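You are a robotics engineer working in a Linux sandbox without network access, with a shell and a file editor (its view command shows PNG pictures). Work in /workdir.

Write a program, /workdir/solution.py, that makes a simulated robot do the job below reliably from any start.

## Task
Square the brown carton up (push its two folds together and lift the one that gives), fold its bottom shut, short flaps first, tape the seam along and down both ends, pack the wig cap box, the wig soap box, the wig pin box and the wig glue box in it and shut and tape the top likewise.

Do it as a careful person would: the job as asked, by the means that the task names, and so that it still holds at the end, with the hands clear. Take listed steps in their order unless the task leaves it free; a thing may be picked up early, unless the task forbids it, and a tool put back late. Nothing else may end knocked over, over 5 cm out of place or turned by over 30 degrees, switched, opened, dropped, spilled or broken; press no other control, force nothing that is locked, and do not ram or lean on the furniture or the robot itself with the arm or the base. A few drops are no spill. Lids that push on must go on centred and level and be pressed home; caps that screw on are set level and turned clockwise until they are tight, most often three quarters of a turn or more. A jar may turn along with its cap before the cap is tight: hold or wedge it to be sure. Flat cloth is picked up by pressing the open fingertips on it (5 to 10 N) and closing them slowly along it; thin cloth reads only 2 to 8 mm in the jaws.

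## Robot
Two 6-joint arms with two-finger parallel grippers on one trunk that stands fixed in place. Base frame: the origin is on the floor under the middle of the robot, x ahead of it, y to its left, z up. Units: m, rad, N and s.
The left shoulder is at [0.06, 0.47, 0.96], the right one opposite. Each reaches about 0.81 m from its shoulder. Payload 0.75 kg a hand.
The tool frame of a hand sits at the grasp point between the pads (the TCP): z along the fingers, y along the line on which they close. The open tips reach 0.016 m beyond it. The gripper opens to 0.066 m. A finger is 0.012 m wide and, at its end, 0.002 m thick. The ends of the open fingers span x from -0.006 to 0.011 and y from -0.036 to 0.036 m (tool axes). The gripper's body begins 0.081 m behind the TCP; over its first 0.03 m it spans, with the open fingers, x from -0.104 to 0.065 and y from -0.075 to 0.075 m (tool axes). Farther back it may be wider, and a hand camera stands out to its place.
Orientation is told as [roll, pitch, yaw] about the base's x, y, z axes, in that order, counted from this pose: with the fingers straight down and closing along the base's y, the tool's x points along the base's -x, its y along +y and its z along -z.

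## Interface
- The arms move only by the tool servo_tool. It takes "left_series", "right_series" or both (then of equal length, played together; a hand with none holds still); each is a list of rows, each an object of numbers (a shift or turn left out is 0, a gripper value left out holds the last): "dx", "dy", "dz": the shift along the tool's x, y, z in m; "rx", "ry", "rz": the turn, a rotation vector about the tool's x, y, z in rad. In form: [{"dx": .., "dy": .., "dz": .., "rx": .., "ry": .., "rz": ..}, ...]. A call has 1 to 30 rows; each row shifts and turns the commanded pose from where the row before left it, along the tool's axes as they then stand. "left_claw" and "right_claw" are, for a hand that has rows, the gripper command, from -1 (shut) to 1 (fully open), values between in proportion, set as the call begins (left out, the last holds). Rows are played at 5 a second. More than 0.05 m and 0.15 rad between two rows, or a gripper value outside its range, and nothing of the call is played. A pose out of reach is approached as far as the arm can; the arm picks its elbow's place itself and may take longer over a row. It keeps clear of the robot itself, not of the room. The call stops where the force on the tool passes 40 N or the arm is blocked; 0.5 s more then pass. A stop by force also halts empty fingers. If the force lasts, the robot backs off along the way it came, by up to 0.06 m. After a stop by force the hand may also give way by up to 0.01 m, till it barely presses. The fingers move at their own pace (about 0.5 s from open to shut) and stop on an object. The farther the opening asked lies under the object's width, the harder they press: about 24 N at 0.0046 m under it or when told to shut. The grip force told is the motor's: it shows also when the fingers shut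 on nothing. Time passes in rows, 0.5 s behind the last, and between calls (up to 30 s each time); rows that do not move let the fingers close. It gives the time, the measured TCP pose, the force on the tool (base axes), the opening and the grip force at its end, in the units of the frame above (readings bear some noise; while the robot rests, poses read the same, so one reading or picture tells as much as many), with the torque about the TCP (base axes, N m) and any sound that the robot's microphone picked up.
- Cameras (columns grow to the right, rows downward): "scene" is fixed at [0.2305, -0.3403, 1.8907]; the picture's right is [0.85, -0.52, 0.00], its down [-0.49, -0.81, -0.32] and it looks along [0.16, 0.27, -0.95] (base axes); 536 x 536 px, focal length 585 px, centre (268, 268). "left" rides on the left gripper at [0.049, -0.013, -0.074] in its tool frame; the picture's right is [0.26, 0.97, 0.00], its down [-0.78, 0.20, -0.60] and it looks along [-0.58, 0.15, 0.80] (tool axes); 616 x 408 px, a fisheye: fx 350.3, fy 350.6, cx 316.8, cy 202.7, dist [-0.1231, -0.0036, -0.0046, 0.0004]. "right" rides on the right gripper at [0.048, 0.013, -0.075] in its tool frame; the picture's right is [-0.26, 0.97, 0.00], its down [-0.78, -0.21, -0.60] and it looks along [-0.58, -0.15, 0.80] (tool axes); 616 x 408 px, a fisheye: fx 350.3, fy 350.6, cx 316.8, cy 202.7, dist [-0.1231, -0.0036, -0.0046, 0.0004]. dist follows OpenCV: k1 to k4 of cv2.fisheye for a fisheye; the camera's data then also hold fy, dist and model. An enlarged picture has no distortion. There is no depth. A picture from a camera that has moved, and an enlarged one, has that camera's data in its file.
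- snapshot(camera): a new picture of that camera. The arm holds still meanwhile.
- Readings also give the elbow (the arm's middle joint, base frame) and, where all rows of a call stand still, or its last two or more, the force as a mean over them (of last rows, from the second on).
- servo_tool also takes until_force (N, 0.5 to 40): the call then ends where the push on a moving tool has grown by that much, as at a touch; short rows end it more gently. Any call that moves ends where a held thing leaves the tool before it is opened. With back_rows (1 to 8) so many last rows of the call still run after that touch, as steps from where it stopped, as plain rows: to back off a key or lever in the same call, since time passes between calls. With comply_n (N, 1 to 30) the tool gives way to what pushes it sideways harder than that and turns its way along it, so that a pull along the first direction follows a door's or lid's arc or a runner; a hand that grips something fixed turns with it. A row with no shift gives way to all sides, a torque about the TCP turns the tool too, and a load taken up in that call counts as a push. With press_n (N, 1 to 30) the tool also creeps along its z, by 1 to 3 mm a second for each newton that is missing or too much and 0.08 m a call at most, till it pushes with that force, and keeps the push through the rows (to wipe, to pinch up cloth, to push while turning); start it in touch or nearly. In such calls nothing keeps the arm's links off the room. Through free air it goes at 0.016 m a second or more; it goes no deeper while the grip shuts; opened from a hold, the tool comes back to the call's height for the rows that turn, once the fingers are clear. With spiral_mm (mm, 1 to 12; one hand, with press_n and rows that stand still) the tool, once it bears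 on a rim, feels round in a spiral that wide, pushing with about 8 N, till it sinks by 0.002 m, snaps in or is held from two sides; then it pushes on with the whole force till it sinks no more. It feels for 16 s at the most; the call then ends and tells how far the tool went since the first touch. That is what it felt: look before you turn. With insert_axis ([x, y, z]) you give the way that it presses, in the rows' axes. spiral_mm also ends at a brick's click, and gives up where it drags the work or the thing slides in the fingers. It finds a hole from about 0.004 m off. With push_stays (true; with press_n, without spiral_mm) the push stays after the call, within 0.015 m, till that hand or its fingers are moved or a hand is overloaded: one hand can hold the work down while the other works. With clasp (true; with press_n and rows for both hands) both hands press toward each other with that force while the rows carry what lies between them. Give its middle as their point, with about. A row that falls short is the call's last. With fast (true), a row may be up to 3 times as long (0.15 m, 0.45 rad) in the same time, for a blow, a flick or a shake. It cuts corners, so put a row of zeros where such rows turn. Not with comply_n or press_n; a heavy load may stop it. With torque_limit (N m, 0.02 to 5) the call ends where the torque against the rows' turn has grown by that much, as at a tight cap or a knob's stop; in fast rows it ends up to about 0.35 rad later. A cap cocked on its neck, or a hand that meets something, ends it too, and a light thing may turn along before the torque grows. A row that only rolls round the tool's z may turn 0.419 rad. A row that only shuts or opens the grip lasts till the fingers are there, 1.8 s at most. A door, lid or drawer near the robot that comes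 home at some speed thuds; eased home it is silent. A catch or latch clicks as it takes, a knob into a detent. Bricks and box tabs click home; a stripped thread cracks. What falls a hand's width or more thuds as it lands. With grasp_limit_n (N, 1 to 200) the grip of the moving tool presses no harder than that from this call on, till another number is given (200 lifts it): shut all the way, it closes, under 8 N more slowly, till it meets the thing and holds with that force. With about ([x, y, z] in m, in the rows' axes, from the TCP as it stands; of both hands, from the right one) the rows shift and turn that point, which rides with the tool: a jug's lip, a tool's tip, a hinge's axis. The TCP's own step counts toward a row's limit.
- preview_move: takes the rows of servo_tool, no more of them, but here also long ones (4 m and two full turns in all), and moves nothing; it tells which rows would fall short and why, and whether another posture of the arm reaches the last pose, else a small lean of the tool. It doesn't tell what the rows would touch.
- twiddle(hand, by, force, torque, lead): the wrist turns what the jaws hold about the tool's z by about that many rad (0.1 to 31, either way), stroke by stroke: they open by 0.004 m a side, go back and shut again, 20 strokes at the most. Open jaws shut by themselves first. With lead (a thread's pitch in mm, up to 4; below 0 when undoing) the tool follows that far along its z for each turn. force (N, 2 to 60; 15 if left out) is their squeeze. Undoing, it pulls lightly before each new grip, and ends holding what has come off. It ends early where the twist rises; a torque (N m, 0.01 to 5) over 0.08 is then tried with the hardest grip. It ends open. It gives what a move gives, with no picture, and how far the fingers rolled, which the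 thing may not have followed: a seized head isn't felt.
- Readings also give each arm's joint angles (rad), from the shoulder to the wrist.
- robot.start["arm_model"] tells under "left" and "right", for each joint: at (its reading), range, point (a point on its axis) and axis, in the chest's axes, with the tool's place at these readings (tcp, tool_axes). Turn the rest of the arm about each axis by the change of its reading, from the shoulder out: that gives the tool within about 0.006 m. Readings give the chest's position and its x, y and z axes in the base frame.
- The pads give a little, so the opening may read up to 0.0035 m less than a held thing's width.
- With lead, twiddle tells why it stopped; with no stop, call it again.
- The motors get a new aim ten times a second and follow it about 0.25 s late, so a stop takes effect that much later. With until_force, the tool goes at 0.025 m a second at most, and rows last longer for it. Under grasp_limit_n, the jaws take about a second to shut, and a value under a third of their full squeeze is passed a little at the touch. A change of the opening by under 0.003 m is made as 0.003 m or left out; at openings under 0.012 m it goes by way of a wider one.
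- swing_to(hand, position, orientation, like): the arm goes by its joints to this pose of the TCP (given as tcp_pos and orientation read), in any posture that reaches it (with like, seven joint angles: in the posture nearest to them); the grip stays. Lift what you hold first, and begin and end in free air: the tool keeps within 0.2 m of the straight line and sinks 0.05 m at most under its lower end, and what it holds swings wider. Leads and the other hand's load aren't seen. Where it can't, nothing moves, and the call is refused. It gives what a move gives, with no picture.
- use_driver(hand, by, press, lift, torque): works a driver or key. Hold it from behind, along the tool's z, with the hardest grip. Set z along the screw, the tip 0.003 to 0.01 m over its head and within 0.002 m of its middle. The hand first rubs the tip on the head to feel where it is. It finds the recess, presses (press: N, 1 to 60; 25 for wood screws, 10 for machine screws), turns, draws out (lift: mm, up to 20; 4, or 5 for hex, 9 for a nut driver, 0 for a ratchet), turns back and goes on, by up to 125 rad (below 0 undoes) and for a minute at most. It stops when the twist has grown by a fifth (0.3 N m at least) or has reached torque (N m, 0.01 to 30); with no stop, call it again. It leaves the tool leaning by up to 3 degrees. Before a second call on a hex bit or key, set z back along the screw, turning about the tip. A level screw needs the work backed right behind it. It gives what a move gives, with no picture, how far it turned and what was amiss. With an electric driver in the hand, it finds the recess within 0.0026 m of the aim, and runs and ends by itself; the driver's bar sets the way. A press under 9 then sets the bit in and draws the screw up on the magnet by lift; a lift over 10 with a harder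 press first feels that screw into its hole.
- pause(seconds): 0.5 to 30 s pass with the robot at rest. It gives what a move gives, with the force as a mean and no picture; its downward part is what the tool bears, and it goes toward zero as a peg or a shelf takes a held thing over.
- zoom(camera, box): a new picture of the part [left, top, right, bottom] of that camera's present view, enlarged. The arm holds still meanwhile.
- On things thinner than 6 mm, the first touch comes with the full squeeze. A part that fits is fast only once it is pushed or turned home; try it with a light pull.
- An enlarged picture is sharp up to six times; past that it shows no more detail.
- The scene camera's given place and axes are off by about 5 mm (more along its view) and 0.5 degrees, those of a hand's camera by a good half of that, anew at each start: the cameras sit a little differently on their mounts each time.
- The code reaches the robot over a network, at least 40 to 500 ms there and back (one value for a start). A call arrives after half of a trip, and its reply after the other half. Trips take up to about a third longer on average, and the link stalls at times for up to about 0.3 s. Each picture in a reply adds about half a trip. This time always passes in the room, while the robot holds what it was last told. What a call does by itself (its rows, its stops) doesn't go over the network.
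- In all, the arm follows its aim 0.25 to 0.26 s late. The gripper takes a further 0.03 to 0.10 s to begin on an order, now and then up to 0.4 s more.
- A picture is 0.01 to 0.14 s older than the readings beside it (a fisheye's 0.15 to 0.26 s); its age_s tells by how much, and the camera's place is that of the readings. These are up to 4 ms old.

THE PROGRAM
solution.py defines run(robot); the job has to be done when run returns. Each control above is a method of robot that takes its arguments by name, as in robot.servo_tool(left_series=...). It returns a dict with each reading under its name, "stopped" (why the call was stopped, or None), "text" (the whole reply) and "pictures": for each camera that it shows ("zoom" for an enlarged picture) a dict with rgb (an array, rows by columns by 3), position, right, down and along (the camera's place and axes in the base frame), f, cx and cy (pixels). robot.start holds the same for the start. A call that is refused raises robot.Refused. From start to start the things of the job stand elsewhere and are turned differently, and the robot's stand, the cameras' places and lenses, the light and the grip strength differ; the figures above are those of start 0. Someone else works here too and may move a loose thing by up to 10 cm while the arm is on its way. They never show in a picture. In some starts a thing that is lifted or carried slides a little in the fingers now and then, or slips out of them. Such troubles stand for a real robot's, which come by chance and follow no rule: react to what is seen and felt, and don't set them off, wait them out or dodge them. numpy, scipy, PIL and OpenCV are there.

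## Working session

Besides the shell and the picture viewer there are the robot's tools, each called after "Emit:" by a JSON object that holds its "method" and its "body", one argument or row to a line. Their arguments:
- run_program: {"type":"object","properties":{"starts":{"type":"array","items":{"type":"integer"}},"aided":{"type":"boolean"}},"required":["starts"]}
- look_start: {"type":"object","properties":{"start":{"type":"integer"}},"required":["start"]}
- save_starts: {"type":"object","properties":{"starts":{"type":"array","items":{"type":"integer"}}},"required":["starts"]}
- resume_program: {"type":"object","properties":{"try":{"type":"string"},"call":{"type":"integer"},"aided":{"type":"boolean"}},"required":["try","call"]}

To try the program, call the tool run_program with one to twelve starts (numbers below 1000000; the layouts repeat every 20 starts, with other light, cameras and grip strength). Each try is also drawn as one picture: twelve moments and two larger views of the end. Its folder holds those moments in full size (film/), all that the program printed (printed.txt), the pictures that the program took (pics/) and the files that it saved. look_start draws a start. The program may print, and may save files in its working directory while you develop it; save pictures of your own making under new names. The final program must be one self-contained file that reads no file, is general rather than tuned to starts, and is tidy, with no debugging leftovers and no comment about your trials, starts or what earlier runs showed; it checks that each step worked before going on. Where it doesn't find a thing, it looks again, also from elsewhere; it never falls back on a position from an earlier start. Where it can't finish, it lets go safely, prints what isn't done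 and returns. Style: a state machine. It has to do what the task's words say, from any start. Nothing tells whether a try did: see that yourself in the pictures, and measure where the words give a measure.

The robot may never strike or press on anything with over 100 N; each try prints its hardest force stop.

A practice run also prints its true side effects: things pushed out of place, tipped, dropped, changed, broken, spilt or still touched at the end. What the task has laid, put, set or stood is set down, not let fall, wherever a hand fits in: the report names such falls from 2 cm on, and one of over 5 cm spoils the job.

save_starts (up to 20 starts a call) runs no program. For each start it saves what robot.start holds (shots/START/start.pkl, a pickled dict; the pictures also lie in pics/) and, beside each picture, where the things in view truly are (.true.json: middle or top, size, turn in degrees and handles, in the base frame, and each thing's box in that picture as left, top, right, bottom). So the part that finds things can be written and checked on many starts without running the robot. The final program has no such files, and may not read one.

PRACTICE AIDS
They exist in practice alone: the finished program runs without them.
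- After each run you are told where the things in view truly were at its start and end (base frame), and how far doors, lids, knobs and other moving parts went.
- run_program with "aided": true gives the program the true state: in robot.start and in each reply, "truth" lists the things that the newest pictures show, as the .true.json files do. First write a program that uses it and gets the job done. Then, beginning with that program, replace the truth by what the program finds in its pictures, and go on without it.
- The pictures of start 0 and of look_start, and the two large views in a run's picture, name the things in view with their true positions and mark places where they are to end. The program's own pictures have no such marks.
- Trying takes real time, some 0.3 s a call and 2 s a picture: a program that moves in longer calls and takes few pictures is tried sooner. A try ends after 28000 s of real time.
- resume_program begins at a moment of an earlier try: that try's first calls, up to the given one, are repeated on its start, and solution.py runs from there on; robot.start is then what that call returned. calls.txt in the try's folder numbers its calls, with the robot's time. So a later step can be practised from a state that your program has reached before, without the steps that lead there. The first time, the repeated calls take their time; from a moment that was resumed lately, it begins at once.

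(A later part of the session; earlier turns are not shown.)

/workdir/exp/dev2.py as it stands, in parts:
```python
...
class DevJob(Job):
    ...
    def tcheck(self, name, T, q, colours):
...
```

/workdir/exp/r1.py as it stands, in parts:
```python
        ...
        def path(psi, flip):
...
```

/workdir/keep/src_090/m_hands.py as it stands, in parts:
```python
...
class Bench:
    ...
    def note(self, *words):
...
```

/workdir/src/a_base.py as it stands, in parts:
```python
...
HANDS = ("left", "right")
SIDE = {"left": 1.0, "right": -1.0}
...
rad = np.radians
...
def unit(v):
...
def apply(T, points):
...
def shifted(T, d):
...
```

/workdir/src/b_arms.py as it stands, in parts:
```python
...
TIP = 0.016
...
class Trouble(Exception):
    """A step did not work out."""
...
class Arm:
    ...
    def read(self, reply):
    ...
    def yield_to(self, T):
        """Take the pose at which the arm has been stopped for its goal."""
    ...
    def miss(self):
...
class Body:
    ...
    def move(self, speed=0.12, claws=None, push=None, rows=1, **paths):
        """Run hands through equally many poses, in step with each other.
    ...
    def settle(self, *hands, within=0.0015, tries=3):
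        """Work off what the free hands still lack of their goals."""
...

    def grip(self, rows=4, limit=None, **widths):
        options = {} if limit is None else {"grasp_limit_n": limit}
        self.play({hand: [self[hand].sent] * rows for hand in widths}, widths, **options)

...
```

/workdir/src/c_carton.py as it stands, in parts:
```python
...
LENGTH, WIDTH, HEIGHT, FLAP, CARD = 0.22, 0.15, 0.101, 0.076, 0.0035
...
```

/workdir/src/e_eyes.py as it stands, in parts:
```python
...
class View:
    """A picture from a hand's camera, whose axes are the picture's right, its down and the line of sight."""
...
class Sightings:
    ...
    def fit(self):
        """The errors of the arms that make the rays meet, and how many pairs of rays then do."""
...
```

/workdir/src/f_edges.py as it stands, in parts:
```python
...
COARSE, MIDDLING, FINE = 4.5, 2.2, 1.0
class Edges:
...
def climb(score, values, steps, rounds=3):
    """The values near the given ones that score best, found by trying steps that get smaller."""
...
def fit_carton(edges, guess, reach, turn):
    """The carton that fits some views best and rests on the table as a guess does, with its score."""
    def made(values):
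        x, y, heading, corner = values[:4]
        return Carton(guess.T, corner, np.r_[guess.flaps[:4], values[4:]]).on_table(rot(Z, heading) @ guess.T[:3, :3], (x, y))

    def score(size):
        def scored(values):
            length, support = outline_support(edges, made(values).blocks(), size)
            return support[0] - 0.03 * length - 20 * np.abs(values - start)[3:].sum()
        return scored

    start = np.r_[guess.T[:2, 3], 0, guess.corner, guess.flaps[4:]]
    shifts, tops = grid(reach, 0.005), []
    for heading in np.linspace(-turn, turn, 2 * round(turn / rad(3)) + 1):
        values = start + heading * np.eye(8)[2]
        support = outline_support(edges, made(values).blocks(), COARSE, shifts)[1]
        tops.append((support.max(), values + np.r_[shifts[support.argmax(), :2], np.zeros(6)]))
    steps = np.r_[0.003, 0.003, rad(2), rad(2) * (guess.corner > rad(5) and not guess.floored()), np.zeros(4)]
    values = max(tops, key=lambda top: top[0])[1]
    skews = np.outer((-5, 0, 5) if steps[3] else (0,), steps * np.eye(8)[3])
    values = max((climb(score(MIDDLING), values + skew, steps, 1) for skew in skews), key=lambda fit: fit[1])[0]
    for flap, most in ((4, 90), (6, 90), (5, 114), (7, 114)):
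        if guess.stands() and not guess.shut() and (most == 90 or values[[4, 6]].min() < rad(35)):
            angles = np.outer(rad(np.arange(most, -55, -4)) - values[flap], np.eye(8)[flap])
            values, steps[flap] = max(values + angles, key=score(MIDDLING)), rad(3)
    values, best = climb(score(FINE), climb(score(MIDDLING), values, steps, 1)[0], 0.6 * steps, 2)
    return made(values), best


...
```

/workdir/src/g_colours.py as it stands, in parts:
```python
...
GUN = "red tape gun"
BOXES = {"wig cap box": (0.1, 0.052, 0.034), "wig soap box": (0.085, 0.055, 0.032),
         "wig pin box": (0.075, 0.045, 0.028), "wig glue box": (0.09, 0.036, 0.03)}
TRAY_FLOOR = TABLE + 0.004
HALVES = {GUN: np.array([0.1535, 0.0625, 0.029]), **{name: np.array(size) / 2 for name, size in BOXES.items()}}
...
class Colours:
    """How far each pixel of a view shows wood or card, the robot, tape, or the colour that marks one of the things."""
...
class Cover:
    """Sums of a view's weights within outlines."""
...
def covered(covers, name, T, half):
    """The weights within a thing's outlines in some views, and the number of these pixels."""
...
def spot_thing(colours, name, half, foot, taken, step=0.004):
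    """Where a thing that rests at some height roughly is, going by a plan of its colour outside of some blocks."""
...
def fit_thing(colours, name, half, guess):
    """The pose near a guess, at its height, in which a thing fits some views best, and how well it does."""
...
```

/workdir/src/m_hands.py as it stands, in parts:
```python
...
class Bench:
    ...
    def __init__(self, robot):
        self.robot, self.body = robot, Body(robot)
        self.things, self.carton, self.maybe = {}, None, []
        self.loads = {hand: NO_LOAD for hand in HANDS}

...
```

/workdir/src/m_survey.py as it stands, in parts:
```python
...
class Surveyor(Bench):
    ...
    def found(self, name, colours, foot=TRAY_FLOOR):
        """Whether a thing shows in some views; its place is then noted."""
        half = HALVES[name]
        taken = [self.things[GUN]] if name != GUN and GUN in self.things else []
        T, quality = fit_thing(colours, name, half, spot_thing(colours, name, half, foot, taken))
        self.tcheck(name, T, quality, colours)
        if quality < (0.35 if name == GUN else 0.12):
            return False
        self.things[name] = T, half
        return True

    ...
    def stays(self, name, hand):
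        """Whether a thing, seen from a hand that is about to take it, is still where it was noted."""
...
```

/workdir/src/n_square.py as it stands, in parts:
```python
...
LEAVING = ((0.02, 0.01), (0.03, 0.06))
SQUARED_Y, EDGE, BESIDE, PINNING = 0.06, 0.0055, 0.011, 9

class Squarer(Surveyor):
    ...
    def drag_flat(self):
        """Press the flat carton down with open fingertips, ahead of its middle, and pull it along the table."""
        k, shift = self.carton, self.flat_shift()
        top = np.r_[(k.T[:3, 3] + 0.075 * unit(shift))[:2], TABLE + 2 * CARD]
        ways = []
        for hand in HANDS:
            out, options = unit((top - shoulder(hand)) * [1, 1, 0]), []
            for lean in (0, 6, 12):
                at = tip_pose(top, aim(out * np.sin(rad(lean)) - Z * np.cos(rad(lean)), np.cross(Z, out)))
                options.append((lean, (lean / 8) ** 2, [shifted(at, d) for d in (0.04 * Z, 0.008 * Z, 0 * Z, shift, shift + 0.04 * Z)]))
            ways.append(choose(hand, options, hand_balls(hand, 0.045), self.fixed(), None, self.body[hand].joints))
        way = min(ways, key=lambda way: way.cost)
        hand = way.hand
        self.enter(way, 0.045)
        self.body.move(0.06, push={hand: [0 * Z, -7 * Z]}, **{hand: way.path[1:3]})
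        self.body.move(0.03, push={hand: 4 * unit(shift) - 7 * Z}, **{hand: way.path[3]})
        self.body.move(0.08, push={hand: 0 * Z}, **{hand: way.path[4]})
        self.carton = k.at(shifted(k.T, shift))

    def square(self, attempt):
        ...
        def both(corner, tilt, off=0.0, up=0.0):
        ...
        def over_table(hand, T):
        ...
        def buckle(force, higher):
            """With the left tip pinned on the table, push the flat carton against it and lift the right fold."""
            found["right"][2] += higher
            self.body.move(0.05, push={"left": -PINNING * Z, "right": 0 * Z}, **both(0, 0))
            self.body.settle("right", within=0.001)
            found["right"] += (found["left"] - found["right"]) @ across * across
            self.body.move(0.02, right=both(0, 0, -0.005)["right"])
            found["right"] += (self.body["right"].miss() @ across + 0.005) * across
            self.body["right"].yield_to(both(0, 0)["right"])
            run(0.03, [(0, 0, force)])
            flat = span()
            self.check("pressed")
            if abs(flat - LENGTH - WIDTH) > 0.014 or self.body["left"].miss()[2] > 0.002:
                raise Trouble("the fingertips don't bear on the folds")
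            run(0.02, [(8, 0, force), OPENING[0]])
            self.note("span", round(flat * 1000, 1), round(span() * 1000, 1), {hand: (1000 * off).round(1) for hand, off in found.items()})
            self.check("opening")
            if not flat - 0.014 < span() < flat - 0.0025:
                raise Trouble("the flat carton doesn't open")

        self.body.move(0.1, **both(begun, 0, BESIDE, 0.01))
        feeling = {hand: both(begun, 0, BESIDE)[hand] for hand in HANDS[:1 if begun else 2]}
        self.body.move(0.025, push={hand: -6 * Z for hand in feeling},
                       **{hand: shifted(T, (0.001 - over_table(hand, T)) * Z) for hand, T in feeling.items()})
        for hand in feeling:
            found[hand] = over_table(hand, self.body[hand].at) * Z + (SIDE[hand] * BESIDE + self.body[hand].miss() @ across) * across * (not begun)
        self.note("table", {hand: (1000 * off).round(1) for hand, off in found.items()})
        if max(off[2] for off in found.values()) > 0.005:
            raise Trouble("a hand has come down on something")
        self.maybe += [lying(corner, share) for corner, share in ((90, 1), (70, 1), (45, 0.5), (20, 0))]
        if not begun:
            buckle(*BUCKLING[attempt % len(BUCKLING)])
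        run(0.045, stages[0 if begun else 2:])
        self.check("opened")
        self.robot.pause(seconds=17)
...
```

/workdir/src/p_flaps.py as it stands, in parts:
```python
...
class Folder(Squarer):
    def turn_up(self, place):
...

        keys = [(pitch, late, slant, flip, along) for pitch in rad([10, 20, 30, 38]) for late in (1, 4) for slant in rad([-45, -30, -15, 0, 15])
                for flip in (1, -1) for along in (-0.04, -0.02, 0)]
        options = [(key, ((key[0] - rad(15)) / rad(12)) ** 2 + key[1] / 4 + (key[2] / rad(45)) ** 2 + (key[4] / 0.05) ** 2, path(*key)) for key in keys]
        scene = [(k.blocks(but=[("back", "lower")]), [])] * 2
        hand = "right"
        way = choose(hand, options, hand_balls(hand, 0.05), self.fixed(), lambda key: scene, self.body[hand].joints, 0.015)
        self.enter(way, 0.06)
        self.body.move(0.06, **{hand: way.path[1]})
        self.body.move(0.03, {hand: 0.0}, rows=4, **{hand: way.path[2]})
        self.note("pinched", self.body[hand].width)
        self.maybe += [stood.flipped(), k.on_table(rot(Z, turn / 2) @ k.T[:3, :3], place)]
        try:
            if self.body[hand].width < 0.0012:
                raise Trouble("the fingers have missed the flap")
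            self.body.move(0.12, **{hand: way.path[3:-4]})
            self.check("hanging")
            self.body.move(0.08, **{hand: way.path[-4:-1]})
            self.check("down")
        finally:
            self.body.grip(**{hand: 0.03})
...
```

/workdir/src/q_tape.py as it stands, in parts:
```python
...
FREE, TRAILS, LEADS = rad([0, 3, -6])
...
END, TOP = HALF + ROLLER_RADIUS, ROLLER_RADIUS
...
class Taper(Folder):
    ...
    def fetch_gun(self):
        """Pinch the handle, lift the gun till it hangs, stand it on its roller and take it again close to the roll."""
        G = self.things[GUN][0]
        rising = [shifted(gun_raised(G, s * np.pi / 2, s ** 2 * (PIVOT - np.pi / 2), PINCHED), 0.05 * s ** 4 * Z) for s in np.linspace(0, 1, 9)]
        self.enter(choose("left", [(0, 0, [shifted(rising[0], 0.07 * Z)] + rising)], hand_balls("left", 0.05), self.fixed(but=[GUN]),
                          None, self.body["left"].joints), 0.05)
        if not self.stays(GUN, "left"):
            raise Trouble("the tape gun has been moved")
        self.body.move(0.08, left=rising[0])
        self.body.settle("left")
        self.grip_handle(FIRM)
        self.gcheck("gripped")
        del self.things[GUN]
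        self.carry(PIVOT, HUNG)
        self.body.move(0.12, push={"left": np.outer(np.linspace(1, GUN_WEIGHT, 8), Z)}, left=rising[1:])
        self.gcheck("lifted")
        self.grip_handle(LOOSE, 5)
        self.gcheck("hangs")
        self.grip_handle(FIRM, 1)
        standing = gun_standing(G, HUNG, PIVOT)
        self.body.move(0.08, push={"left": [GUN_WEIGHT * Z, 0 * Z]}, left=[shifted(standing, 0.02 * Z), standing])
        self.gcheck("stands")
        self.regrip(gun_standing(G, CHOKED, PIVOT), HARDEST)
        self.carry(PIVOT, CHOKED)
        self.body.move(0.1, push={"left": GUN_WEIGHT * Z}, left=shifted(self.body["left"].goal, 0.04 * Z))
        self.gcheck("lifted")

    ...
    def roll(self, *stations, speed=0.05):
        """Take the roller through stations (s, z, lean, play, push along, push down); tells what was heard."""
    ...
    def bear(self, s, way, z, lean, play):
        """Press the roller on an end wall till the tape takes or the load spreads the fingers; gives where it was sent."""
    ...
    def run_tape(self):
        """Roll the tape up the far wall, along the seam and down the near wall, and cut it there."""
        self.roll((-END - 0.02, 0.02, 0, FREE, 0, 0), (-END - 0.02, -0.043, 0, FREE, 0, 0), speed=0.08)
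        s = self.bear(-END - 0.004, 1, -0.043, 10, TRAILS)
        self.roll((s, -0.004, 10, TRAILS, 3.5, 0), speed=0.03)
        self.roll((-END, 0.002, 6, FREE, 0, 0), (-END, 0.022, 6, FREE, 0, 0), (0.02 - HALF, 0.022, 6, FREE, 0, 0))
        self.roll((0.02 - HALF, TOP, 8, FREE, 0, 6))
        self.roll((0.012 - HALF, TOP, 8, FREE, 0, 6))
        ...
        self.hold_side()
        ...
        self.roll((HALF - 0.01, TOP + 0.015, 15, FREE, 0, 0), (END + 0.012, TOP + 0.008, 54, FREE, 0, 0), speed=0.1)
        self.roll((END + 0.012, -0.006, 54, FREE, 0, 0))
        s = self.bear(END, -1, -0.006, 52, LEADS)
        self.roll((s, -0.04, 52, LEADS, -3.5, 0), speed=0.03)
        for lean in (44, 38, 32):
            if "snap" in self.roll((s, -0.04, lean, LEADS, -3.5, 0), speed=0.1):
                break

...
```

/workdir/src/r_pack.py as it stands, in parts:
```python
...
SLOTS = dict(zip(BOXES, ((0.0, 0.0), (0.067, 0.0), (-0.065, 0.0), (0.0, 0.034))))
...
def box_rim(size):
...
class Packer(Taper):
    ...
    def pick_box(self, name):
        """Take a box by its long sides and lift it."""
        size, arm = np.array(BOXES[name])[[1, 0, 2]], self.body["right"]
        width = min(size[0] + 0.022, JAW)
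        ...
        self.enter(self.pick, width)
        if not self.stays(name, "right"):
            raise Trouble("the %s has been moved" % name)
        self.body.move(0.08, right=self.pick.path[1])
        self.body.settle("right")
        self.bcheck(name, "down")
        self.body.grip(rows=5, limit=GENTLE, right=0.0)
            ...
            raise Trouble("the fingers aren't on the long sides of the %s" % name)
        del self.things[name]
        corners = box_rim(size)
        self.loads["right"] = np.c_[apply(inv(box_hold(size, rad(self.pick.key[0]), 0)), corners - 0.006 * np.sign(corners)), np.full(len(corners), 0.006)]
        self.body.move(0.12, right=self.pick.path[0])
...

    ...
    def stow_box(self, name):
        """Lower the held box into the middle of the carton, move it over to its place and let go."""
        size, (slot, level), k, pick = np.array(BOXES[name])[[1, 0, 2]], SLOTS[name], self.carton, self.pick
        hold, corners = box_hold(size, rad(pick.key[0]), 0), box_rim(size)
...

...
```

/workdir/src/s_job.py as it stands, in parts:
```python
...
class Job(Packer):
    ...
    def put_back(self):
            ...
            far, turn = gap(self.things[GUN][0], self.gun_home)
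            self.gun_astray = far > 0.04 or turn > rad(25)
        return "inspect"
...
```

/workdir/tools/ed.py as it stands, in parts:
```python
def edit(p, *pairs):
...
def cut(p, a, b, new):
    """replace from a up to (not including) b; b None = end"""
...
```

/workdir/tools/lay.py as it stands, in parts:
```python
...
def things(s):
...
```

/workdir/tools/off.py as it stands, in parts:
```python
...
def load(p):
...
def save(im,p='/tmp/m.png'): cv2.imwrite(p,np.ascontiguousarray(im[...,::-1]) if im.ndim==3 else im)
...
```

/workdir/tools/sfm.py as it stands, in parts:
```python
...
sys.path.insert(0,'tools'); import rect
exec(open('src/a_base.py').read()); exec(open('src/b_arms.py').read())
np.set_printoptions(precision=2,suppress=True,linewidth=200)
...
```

```bash
cd /workdir && cat > /tmp/e.py <<'E'
exec(open('/workdir/tools/ed.py').read())
edit('src/b_arms.py',("    def grip(self, rows=4",'''    def land(self, **pushes):
        """Let hands that hover just over something sink onto it under a push alone, and take where they are for their goals."""
        self.move(push=pushes, rows=4, **{hand: self[hand].goal for hand in pushes})
        for hand in pushes:
            arm = self[hand]
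            arm.yield_to(shifted(arm.goal, apply(arm.at, TIP * Z) - apply(arm.goal, TIP * Z)))

    def grip(self, rows=4'''))
f='src/n_square.py'
cut(f,"        self.body.move(0.1, **both(begun, 0, BESIDE, 0.01))","        self.note(\"table\"",'''        beside, feeling = both(begun, 0, BESIDE), HANDS[:1 if begun else 2]
        self.body.move(0.05, **{hand: shifted(T, (0.004 - over_table(hand, T)) * Z * (hand in feeling)) for hand, T in beside.items()})
        self.body.land(**{hand: -8 * Z for hand in feeling})
        for hand in feeling:
            T = self.body[hand].goal
            found[hand] = np.r_[(T - beside[hand])[:2, 3], over_table(hand, T)] + SIDE[hand] * BESIDE * across * (not begun)
''')
edit(f,("TABLE + 2 * CARD]","TABLE + 0.017]"),("for d in (0.04 * Z, 0.008 * Z, 0 * Z, shift, shift + 0.04 * Z)","for d in (0.03 * Z, 0 * Z, shift - 0.005 * Z, shift + 0.03 * Z)"),
("""        self.body.move(0.06, push={hand: [0 * Z, -7 * Z]}, **{hand: way.path[1:3]})
        self.body.move(0.03, push={hand: 4 * unit(shift) - 7 * Z}, **{hand: way.path[3]})
        self.body.move(0.08, push={hand: 0 * Z}, **{hand: way.path[4]})
""","""        self.body.move(0.06, **{hand: way.path[1]})
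        self.body.land(**{hand: -9 * Z})
        self.body.move(0.03, push={hand: [-7 * Z, 3 * unit(shift) - 7 * Z]}, **{hand: [shifted(self.body[hand].goal, s * shift) for s in (0.1, 1)]})
        self.body.move(0.08, push={hand: 0 * Z}, **{hand: way.path[3]})
"""),
("""            self.body.move(0.05, push={"left": -PINNING * Z, "right": 0 * Z}, **both(0, 0))""","""            self.body.move(0.05, push={"right": 0 * Z}, **both(0, 0))"""),
("self.body.land(**{hand: -8 * Z for","self.body.land(**{hand: -PINNING * Z for"),("0.0055, 0.011, 9","0.0055, 0.011, 8"))
f='src/q_tape.py'
edit(f,("""(END + 0.012, -0.006, 54, FREE, 0, 0))
        s = self.bear(END, -1, -0.006, 52, LEADS)
        self.roll((s, -0.04, 52""","""(END + 0.012, -0.019, 54, FREE, 0, 0))
        s = self.bear(END + 0.004, -1, -0.019, 52, LEADS)
        self.roll((s, -0.044, 52"""),("self.roll((s, -0.04, lean","self.roll((s, -0.044, lean"),
("""        if not self.stays(GUN, "left"):""","""        self.body.move(0.08, left=shifted(rising[0], 0.033 * Z))
        if not self.stays(GUN, "left"):"""))
edit('src/s_job.py',("self.gun_astray = far > 0.04 or turn > rad(25)","self.gun_astray = bool(far > 0.04 or turn > rad(25))"))
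f='src/f_edges.py'
edit(f,("""    values, best = climb(score(FINE)""","""    if values[[4, 6]].min() > rad(66):
        values[[4, 6]], steps[4:] = np.pi / 2, 0
    values, best = climb(score(FINE)"""))
f='src/r_pack.py'
edit(f,("""        size, arm = np.array(BOXES[name])[[1, 0, 2]], self.body["right"]""","""        size, arm = 2 * self.things[name][1][[1, 0, 2]], self.body["right"]"""),
("""        if not self.stays(name, "right"):""","""        self.body.move(0.08, right=shifted(self.pick.path[1], 0.026 * Z))
        self.body.settle("right", tries=1)
        if not self.stays(name, "right"):"""),
("""        self.body.move(0.08, right=self.pick.path[1])
        self.body.settle("right")
""","""        self.body.move(0.05, right=self.pick.path[1])
        if arm.miss()[2] > 0.006:
            raise Trouble("the fingers have come down on the %s" % name)
"""),
("        del self.things[name]\n        corners","        del self.things[name]\n        self.size, corners = size, box_rim(size)\n        XXX"),
("        XXX = box_rim(size)\n",""),
("size, (slot, level), k, pick = np.array(BOXES[name])[[1, 0, 2]], SLOTS[name]","size, (slot, level), k, pick = self.size, SLOTS[name]"))
f='src/m_survey.py'
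cut(f,"        half = HALVES[name]\n        taken","        self.tcheck(name, T, quality, colours)\n        if quality <",'''        taken = [self.things[GUN]] if name != GUN and GUN in self.things else []
        halves = [HALVES[name]] + [HALVES[name][[0, 2, 1]]] * (name in self.fumbled)
        fits = [(*fit_thing(colours, name, half, spot_thing(colours, name, half, foot, taken)), half) for half in halves]
        T, quality, half = max(fits, key=lambda fit: fit[1])
''')
edit('src/m_hands.py',("self.things, self.carton, self.maybe = {}, None, []","self.things, self.carton, self.maybe, self.fumbled = {}, None, [], set()"))
E
python3 /tmp/e.py; sed -n '/def pick_box/,/def release_box/p' src/r_pack.py; ls runs/092_start13/v_4[4-9]*pin*
```

```text
    def pick_box(self, name):
        """Take a box by its long sides and lift it."""
        size, arm = 2 * self.things[name][1][[1, 0, 2]], self.body["right"]
        width = min(size[0] + 0.022, JAW)
        options = [((lean, roll), ((lean - 18) / 15) ** 2 + (roll / 12) ** 2,
                    [shifted(self.things[name][0] @ pose(R=rot(Z, turn)) @ box_hold(size, rad(lean), rad(roll)), rise * Z) for rise in (0.06, 0)])
                   for turn in rad([90, -90]) for lean in (18, 26, 34) for roll in (-22, -15, -8, 0, 8, 15, 22)]
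        self.pick = choose("right", options, hand_balls("right", width), TRUNK + self.carton.blocks(), None, arm.joints)
        self.enter(self.pick, width)
        self.body.move(0.08, right=shifted(self.pick.path[1], 0.026 * Z))
        self.body.settle("right", tries=1)
        if not self.stays(name, "right"):
            raise Trouble("the %s has been moved" % name)
        self.body.move(0.05, right=self.pick.path[1])
        if arm.miss()[2] > 0.006:
            raise Trouble("the fingers have come down on the %s" % name)
        self.bcheck(name, "down")
        self.body.grip(rows=5, limit=GENTLE, right=0.0)
        if abs(arm.width + 0.001 - size[0]) > 0.006:
            self.body.grip(rows=2, right=width)
            raise Trouble("the fingers aren't on the long sides of the %s" % name)
        del self.things[name]
        self.size, corners = size, box_rim(size)
        self.loads["right"] = np.c_[apply(inv(box_hold(size, rad(self.pick.key[0]), 0)), corners - 0.006 * np.sign(corners)), np.full(len(corners), 0.006)]
        self.body.move(0.12, right=self.pick.path[0])
        self.bcheck(name, "lifted")

    def release_box(self):
runs/092_start13/v_440_pin.pkl
runs/092_start13/v_444_pin.pkl
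runs/092_start13/v_448_pin.pkl
runs/092_start13/v_452_pin.pkl
runs/092_start13/v_466_pin.pkl
runs/092_start13/v_470_pin.pkl
runs/092_start13/v_490_pin.pkl
runs/092_start13/v_494_pin.pkl
```

```bash
cd /workdir && cat tools/off.py | head -30; cat > /tmp/b.py <<'E'
exec(open('/workdir/tools/off.py').read())
fs=sorted(glob.glob('/workdir/runs/092_start13/v_*pin.pkl')+glob.glob('/workdir/runs/092_start13/v_*cap.pkl')+glob.glob('/workdir/runs/092_start13/v_*soap.pkl'))
ims=[]
for f in fs[:14]:
    d=pickle.load(open(f,'rb')); v=View.__new__(View); v.__dict__.update(d['views'][0]); name=d['name_']; c=[Colours(v)]; t=d['truth'][name]
    s=f[-14:]+' true %s y%.0f t%s'%(np.array(t['centre'])*1000,t['yaw'],t['tilt'])
    for half in (HALVES[name],HALVES[name][[0,2,1]]):
        T,q=fit_thing(c,name,half,spot_thing(c,name,half,TRAY_FLOOR,[])); w,p=covered([Cover(c[0],name)],name,T,half)
        s+=' | %s y%.0f q%.2f w%.0f'%((T[:2,3]*1000).round(),np.degrees(np.arctan2(T[1,0],T[0,0])),q,w)
    print(s); ims.append(v.rgb)
from PIL import Image
Image.fromarray(np.vstack([np.hstack([ims[i] for i in r]) for r in ((1,7),(8,10))])).save('/tmp/m.png')
E
python3 /tmp/b.py
```

```text
# offline access to the sources and to dumped views
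import sys,glob,pickle,time
exec(''.join(open(f).read() for f in sorted(glob.glob('/workdir/src/[a-y]_*.py'))))
np.set_printoptions(precision=3,suppress=True,linewidth=200)
def load(p):
    d=pickle.load(open(p,'rb')); vs=[]
    for s in d['views']:
        v=View.__new__(View); v.errors=d['errors'][s['hand']]; v.__dict__.update(s); vs.append(v)
    d['views']=vs; d['truth']={k.replace('brown carton ',''):t for k,t in d['truth'].items()}; return d
def save(im,p='/tmp/m.png'): cv2.imwrite(p,np.ascontiguousarray(im[...,::-1]) if im.ndim==3 else im)
def tile(ims,c):
    ims=list(ims)+[np.zeros_like(ims[0])]*(-len(ims)%c); return np.vstack([np.hstack(ims[i:i+c]) for i in range(0,len(ims),c)])
def draw(v,blocks,col=(0,255,0),im=None):
    im=v.rgb.copy() if im is None else im; p,s=rims(blocks,v.T[:3,3]); ok=in_sight(p,v.T[:3,3],blocks)
    for a in v.pixels(p[ok]): cv2.circle(im,tuple(int(x*8) for x in a),6,col,-1,cv2.LINE_AA,3)
    return im
def kdiff(a,b):
    return '%s az %.1f co %.1f fl %s'%(((a.T[:3,3]-b.T[:3,3])*1000).round(1),np.degrees(wrap(np.arctan2(a.T[1,0],a.T[0,0])-np.arctan2(b.T[1,0],b.T[0,0]))),np.degrees(a.corner-b.corner),np.degrees(a.flaps-b.flaps)[4:].round())
def cal(s):
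    f=(glob.glob('/workdir/keep/d*/%d_v_cal.pkl'%s)+glob.glob('/workdir/keep/cal_%d.pkl'%s))[0]; d=load(f)
    G={h:white_balance([v for v in d['views'] if v.hand==h]) for h in HANDS}
    for v in d['views']: v.gains=G[v.hand]
    return d
def tpose(t): return pose(t['centre'],rot(Z,rad(t['yaw'])))
def tdiff(a,b,period=360): return '%s %.1f'%(((a[:3,3]-b[:3,3])*1000).round(1),np.degrees(wrap(np.arctan2(a[1,0],a[0,0])-np.arctan2(b[1,0],b[0,0]),rad(period))))
/v_351_cap.pkl true [ 250. -207.  761.] y-107 t0 | [ 250. -206.] y72 q0.42 w4372 | [ 241. -207.] y72 q0.40 w3221
/v_355_cap.pkl true [ 250. -207.  761.] y-107 t0 | [ 249. -206.] y72 q0.22 w4667 | [ 240. -222.] y74 q0.23 w3628
/v_368_cap.pkl true [391.  13. 761.] y-94 t0 | [391.  11.] y86 q0.40 w2538 | [384.   8.] y82 q0.43 w2034
v_374_soap.pkl true [ 333. -228.  760.] y-105 t0 | [ 333. -229.] y74 q0.77 w7226 | [ 333. -235.] y94 q0.62 w4788
v_378_soap.pkl true [ 333. -228.  760.] y-105 t0 | [ 333. -227.] y75 q0.64 w13127 | [ 333. -250.] y74 q0.75 w11882
v_394_soap.pkl true [459.  11. 764.] y-94 t0 | [463.  10.] y86 q0.74 w4068 | [459.   7.] y97 q0.68 w3025
/v_400_pin.pkl true [ 413. -249.  758.] y-103 t0 | [ 414. -250.] y76 q0.52 w3530 | [ 418. -254.] y77 q0.61 w3293
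/v_404_pin.pkl true [ 413. -249.  758.] y-103 t0 | [ 413. -249.] y76 q0.56 w8603 | [ 412. -265.] y76 q0.75 w8672
/v_440_pin.pkl true [ 362. -213.  766.] y-124 t90 | [ 361. -205.] y67 q-0.01 w-80 | [ 361. -214.] y56 q0.13 w731
/v_444_pin.pkl true [ 362. -213.  766.] y-124 t90 | [ 360. -203.] y-116 q0.07 w447 | [ 361. -213.] y56 q0.17 w1005
/v_448_pin.pkl true [ 362. -213.  766.] y-124 t90 | [ 356. -203.] y60 q0.36 w1049 | [ 361. -209.] y58 q0.43 w1240
/v_452_pin.pkl true [ 362. -213.  766.] y-124 t90 | [ 373. -203.] y48 q0.47 w8197 | [ 362. -213.] y55 q0.81 w11104
/v_466_pin.pkl true [ 362. -213.  766.] y-124 t90 | [ 366. -209.] y44 q0.33 w2284 | [ 362. -213.] y55 q0.71 w3664
/v_470_pin.pkl true [ 362. -213.  766.] y-124 t90 | [ 371. -205.] y45 q0.50 w8899 | [ 362. -213.] y55 q0.79 w11775
```

View /tmp/m.png

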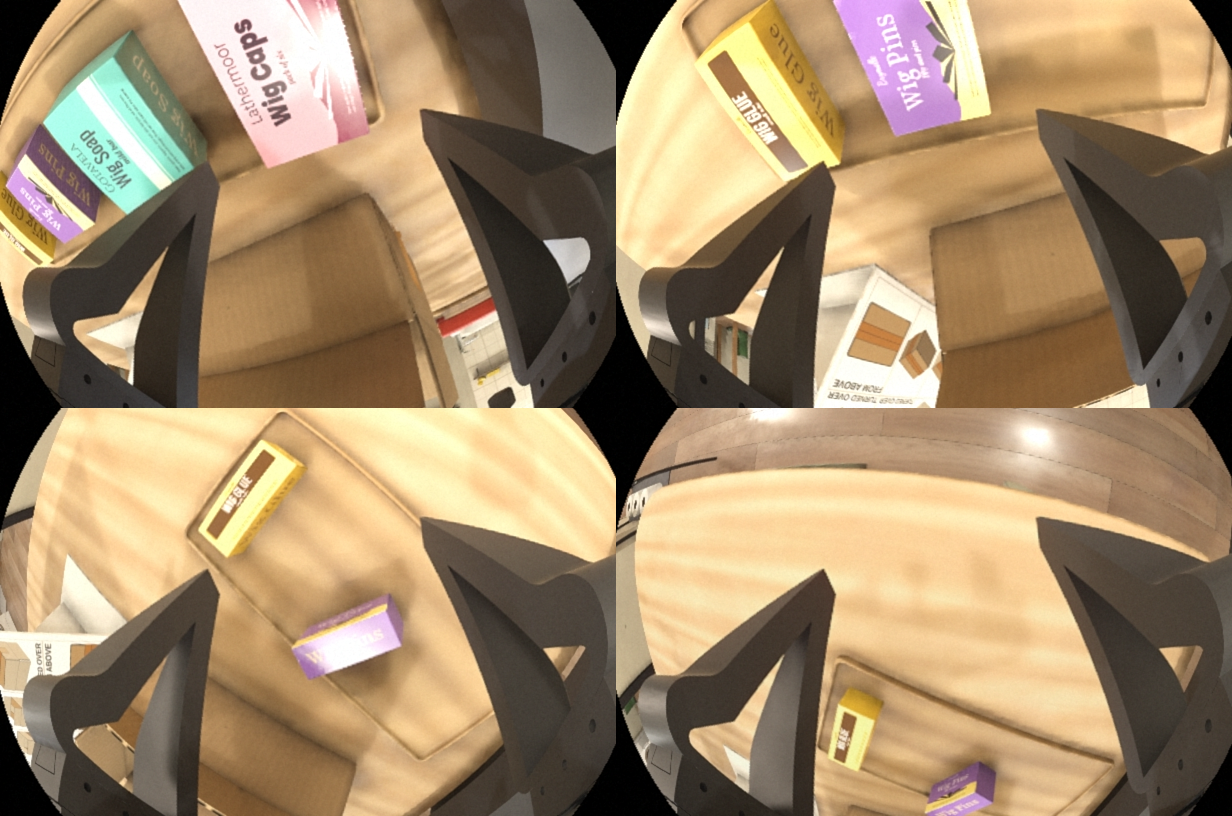

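```bash
cd /workdir; wc -l src/*.py; ls tools
```

```text
   140 src/a_base.py
   206 src/b_arms.py
    82 src/c_carton.py
   180 src/d_plan.py
   147 src/e_eyes.py
   141 src/f_edges.py
   115 src/g_colours.py
   102 src/m_hands.py
   147 src/m_survey.py
   153 src/n_square.py
   125 src/p_flaps.py
   269 src/q_tape.py
   206 src/r_pack.py
   182 src/s_job.py
  2195 total
ba.py
dry.py
dryall.sh
ed.py
g1.py
h.py
hist.py
last.sh
lay.py
layouts.pkl
layouts.py
leaf.py
lg.sh
mk.py
model.py
mont.py
off.py
p.py
rect.py
seq.py
sfm.py
sl.py
sub.py
t_square.py
v.py
```

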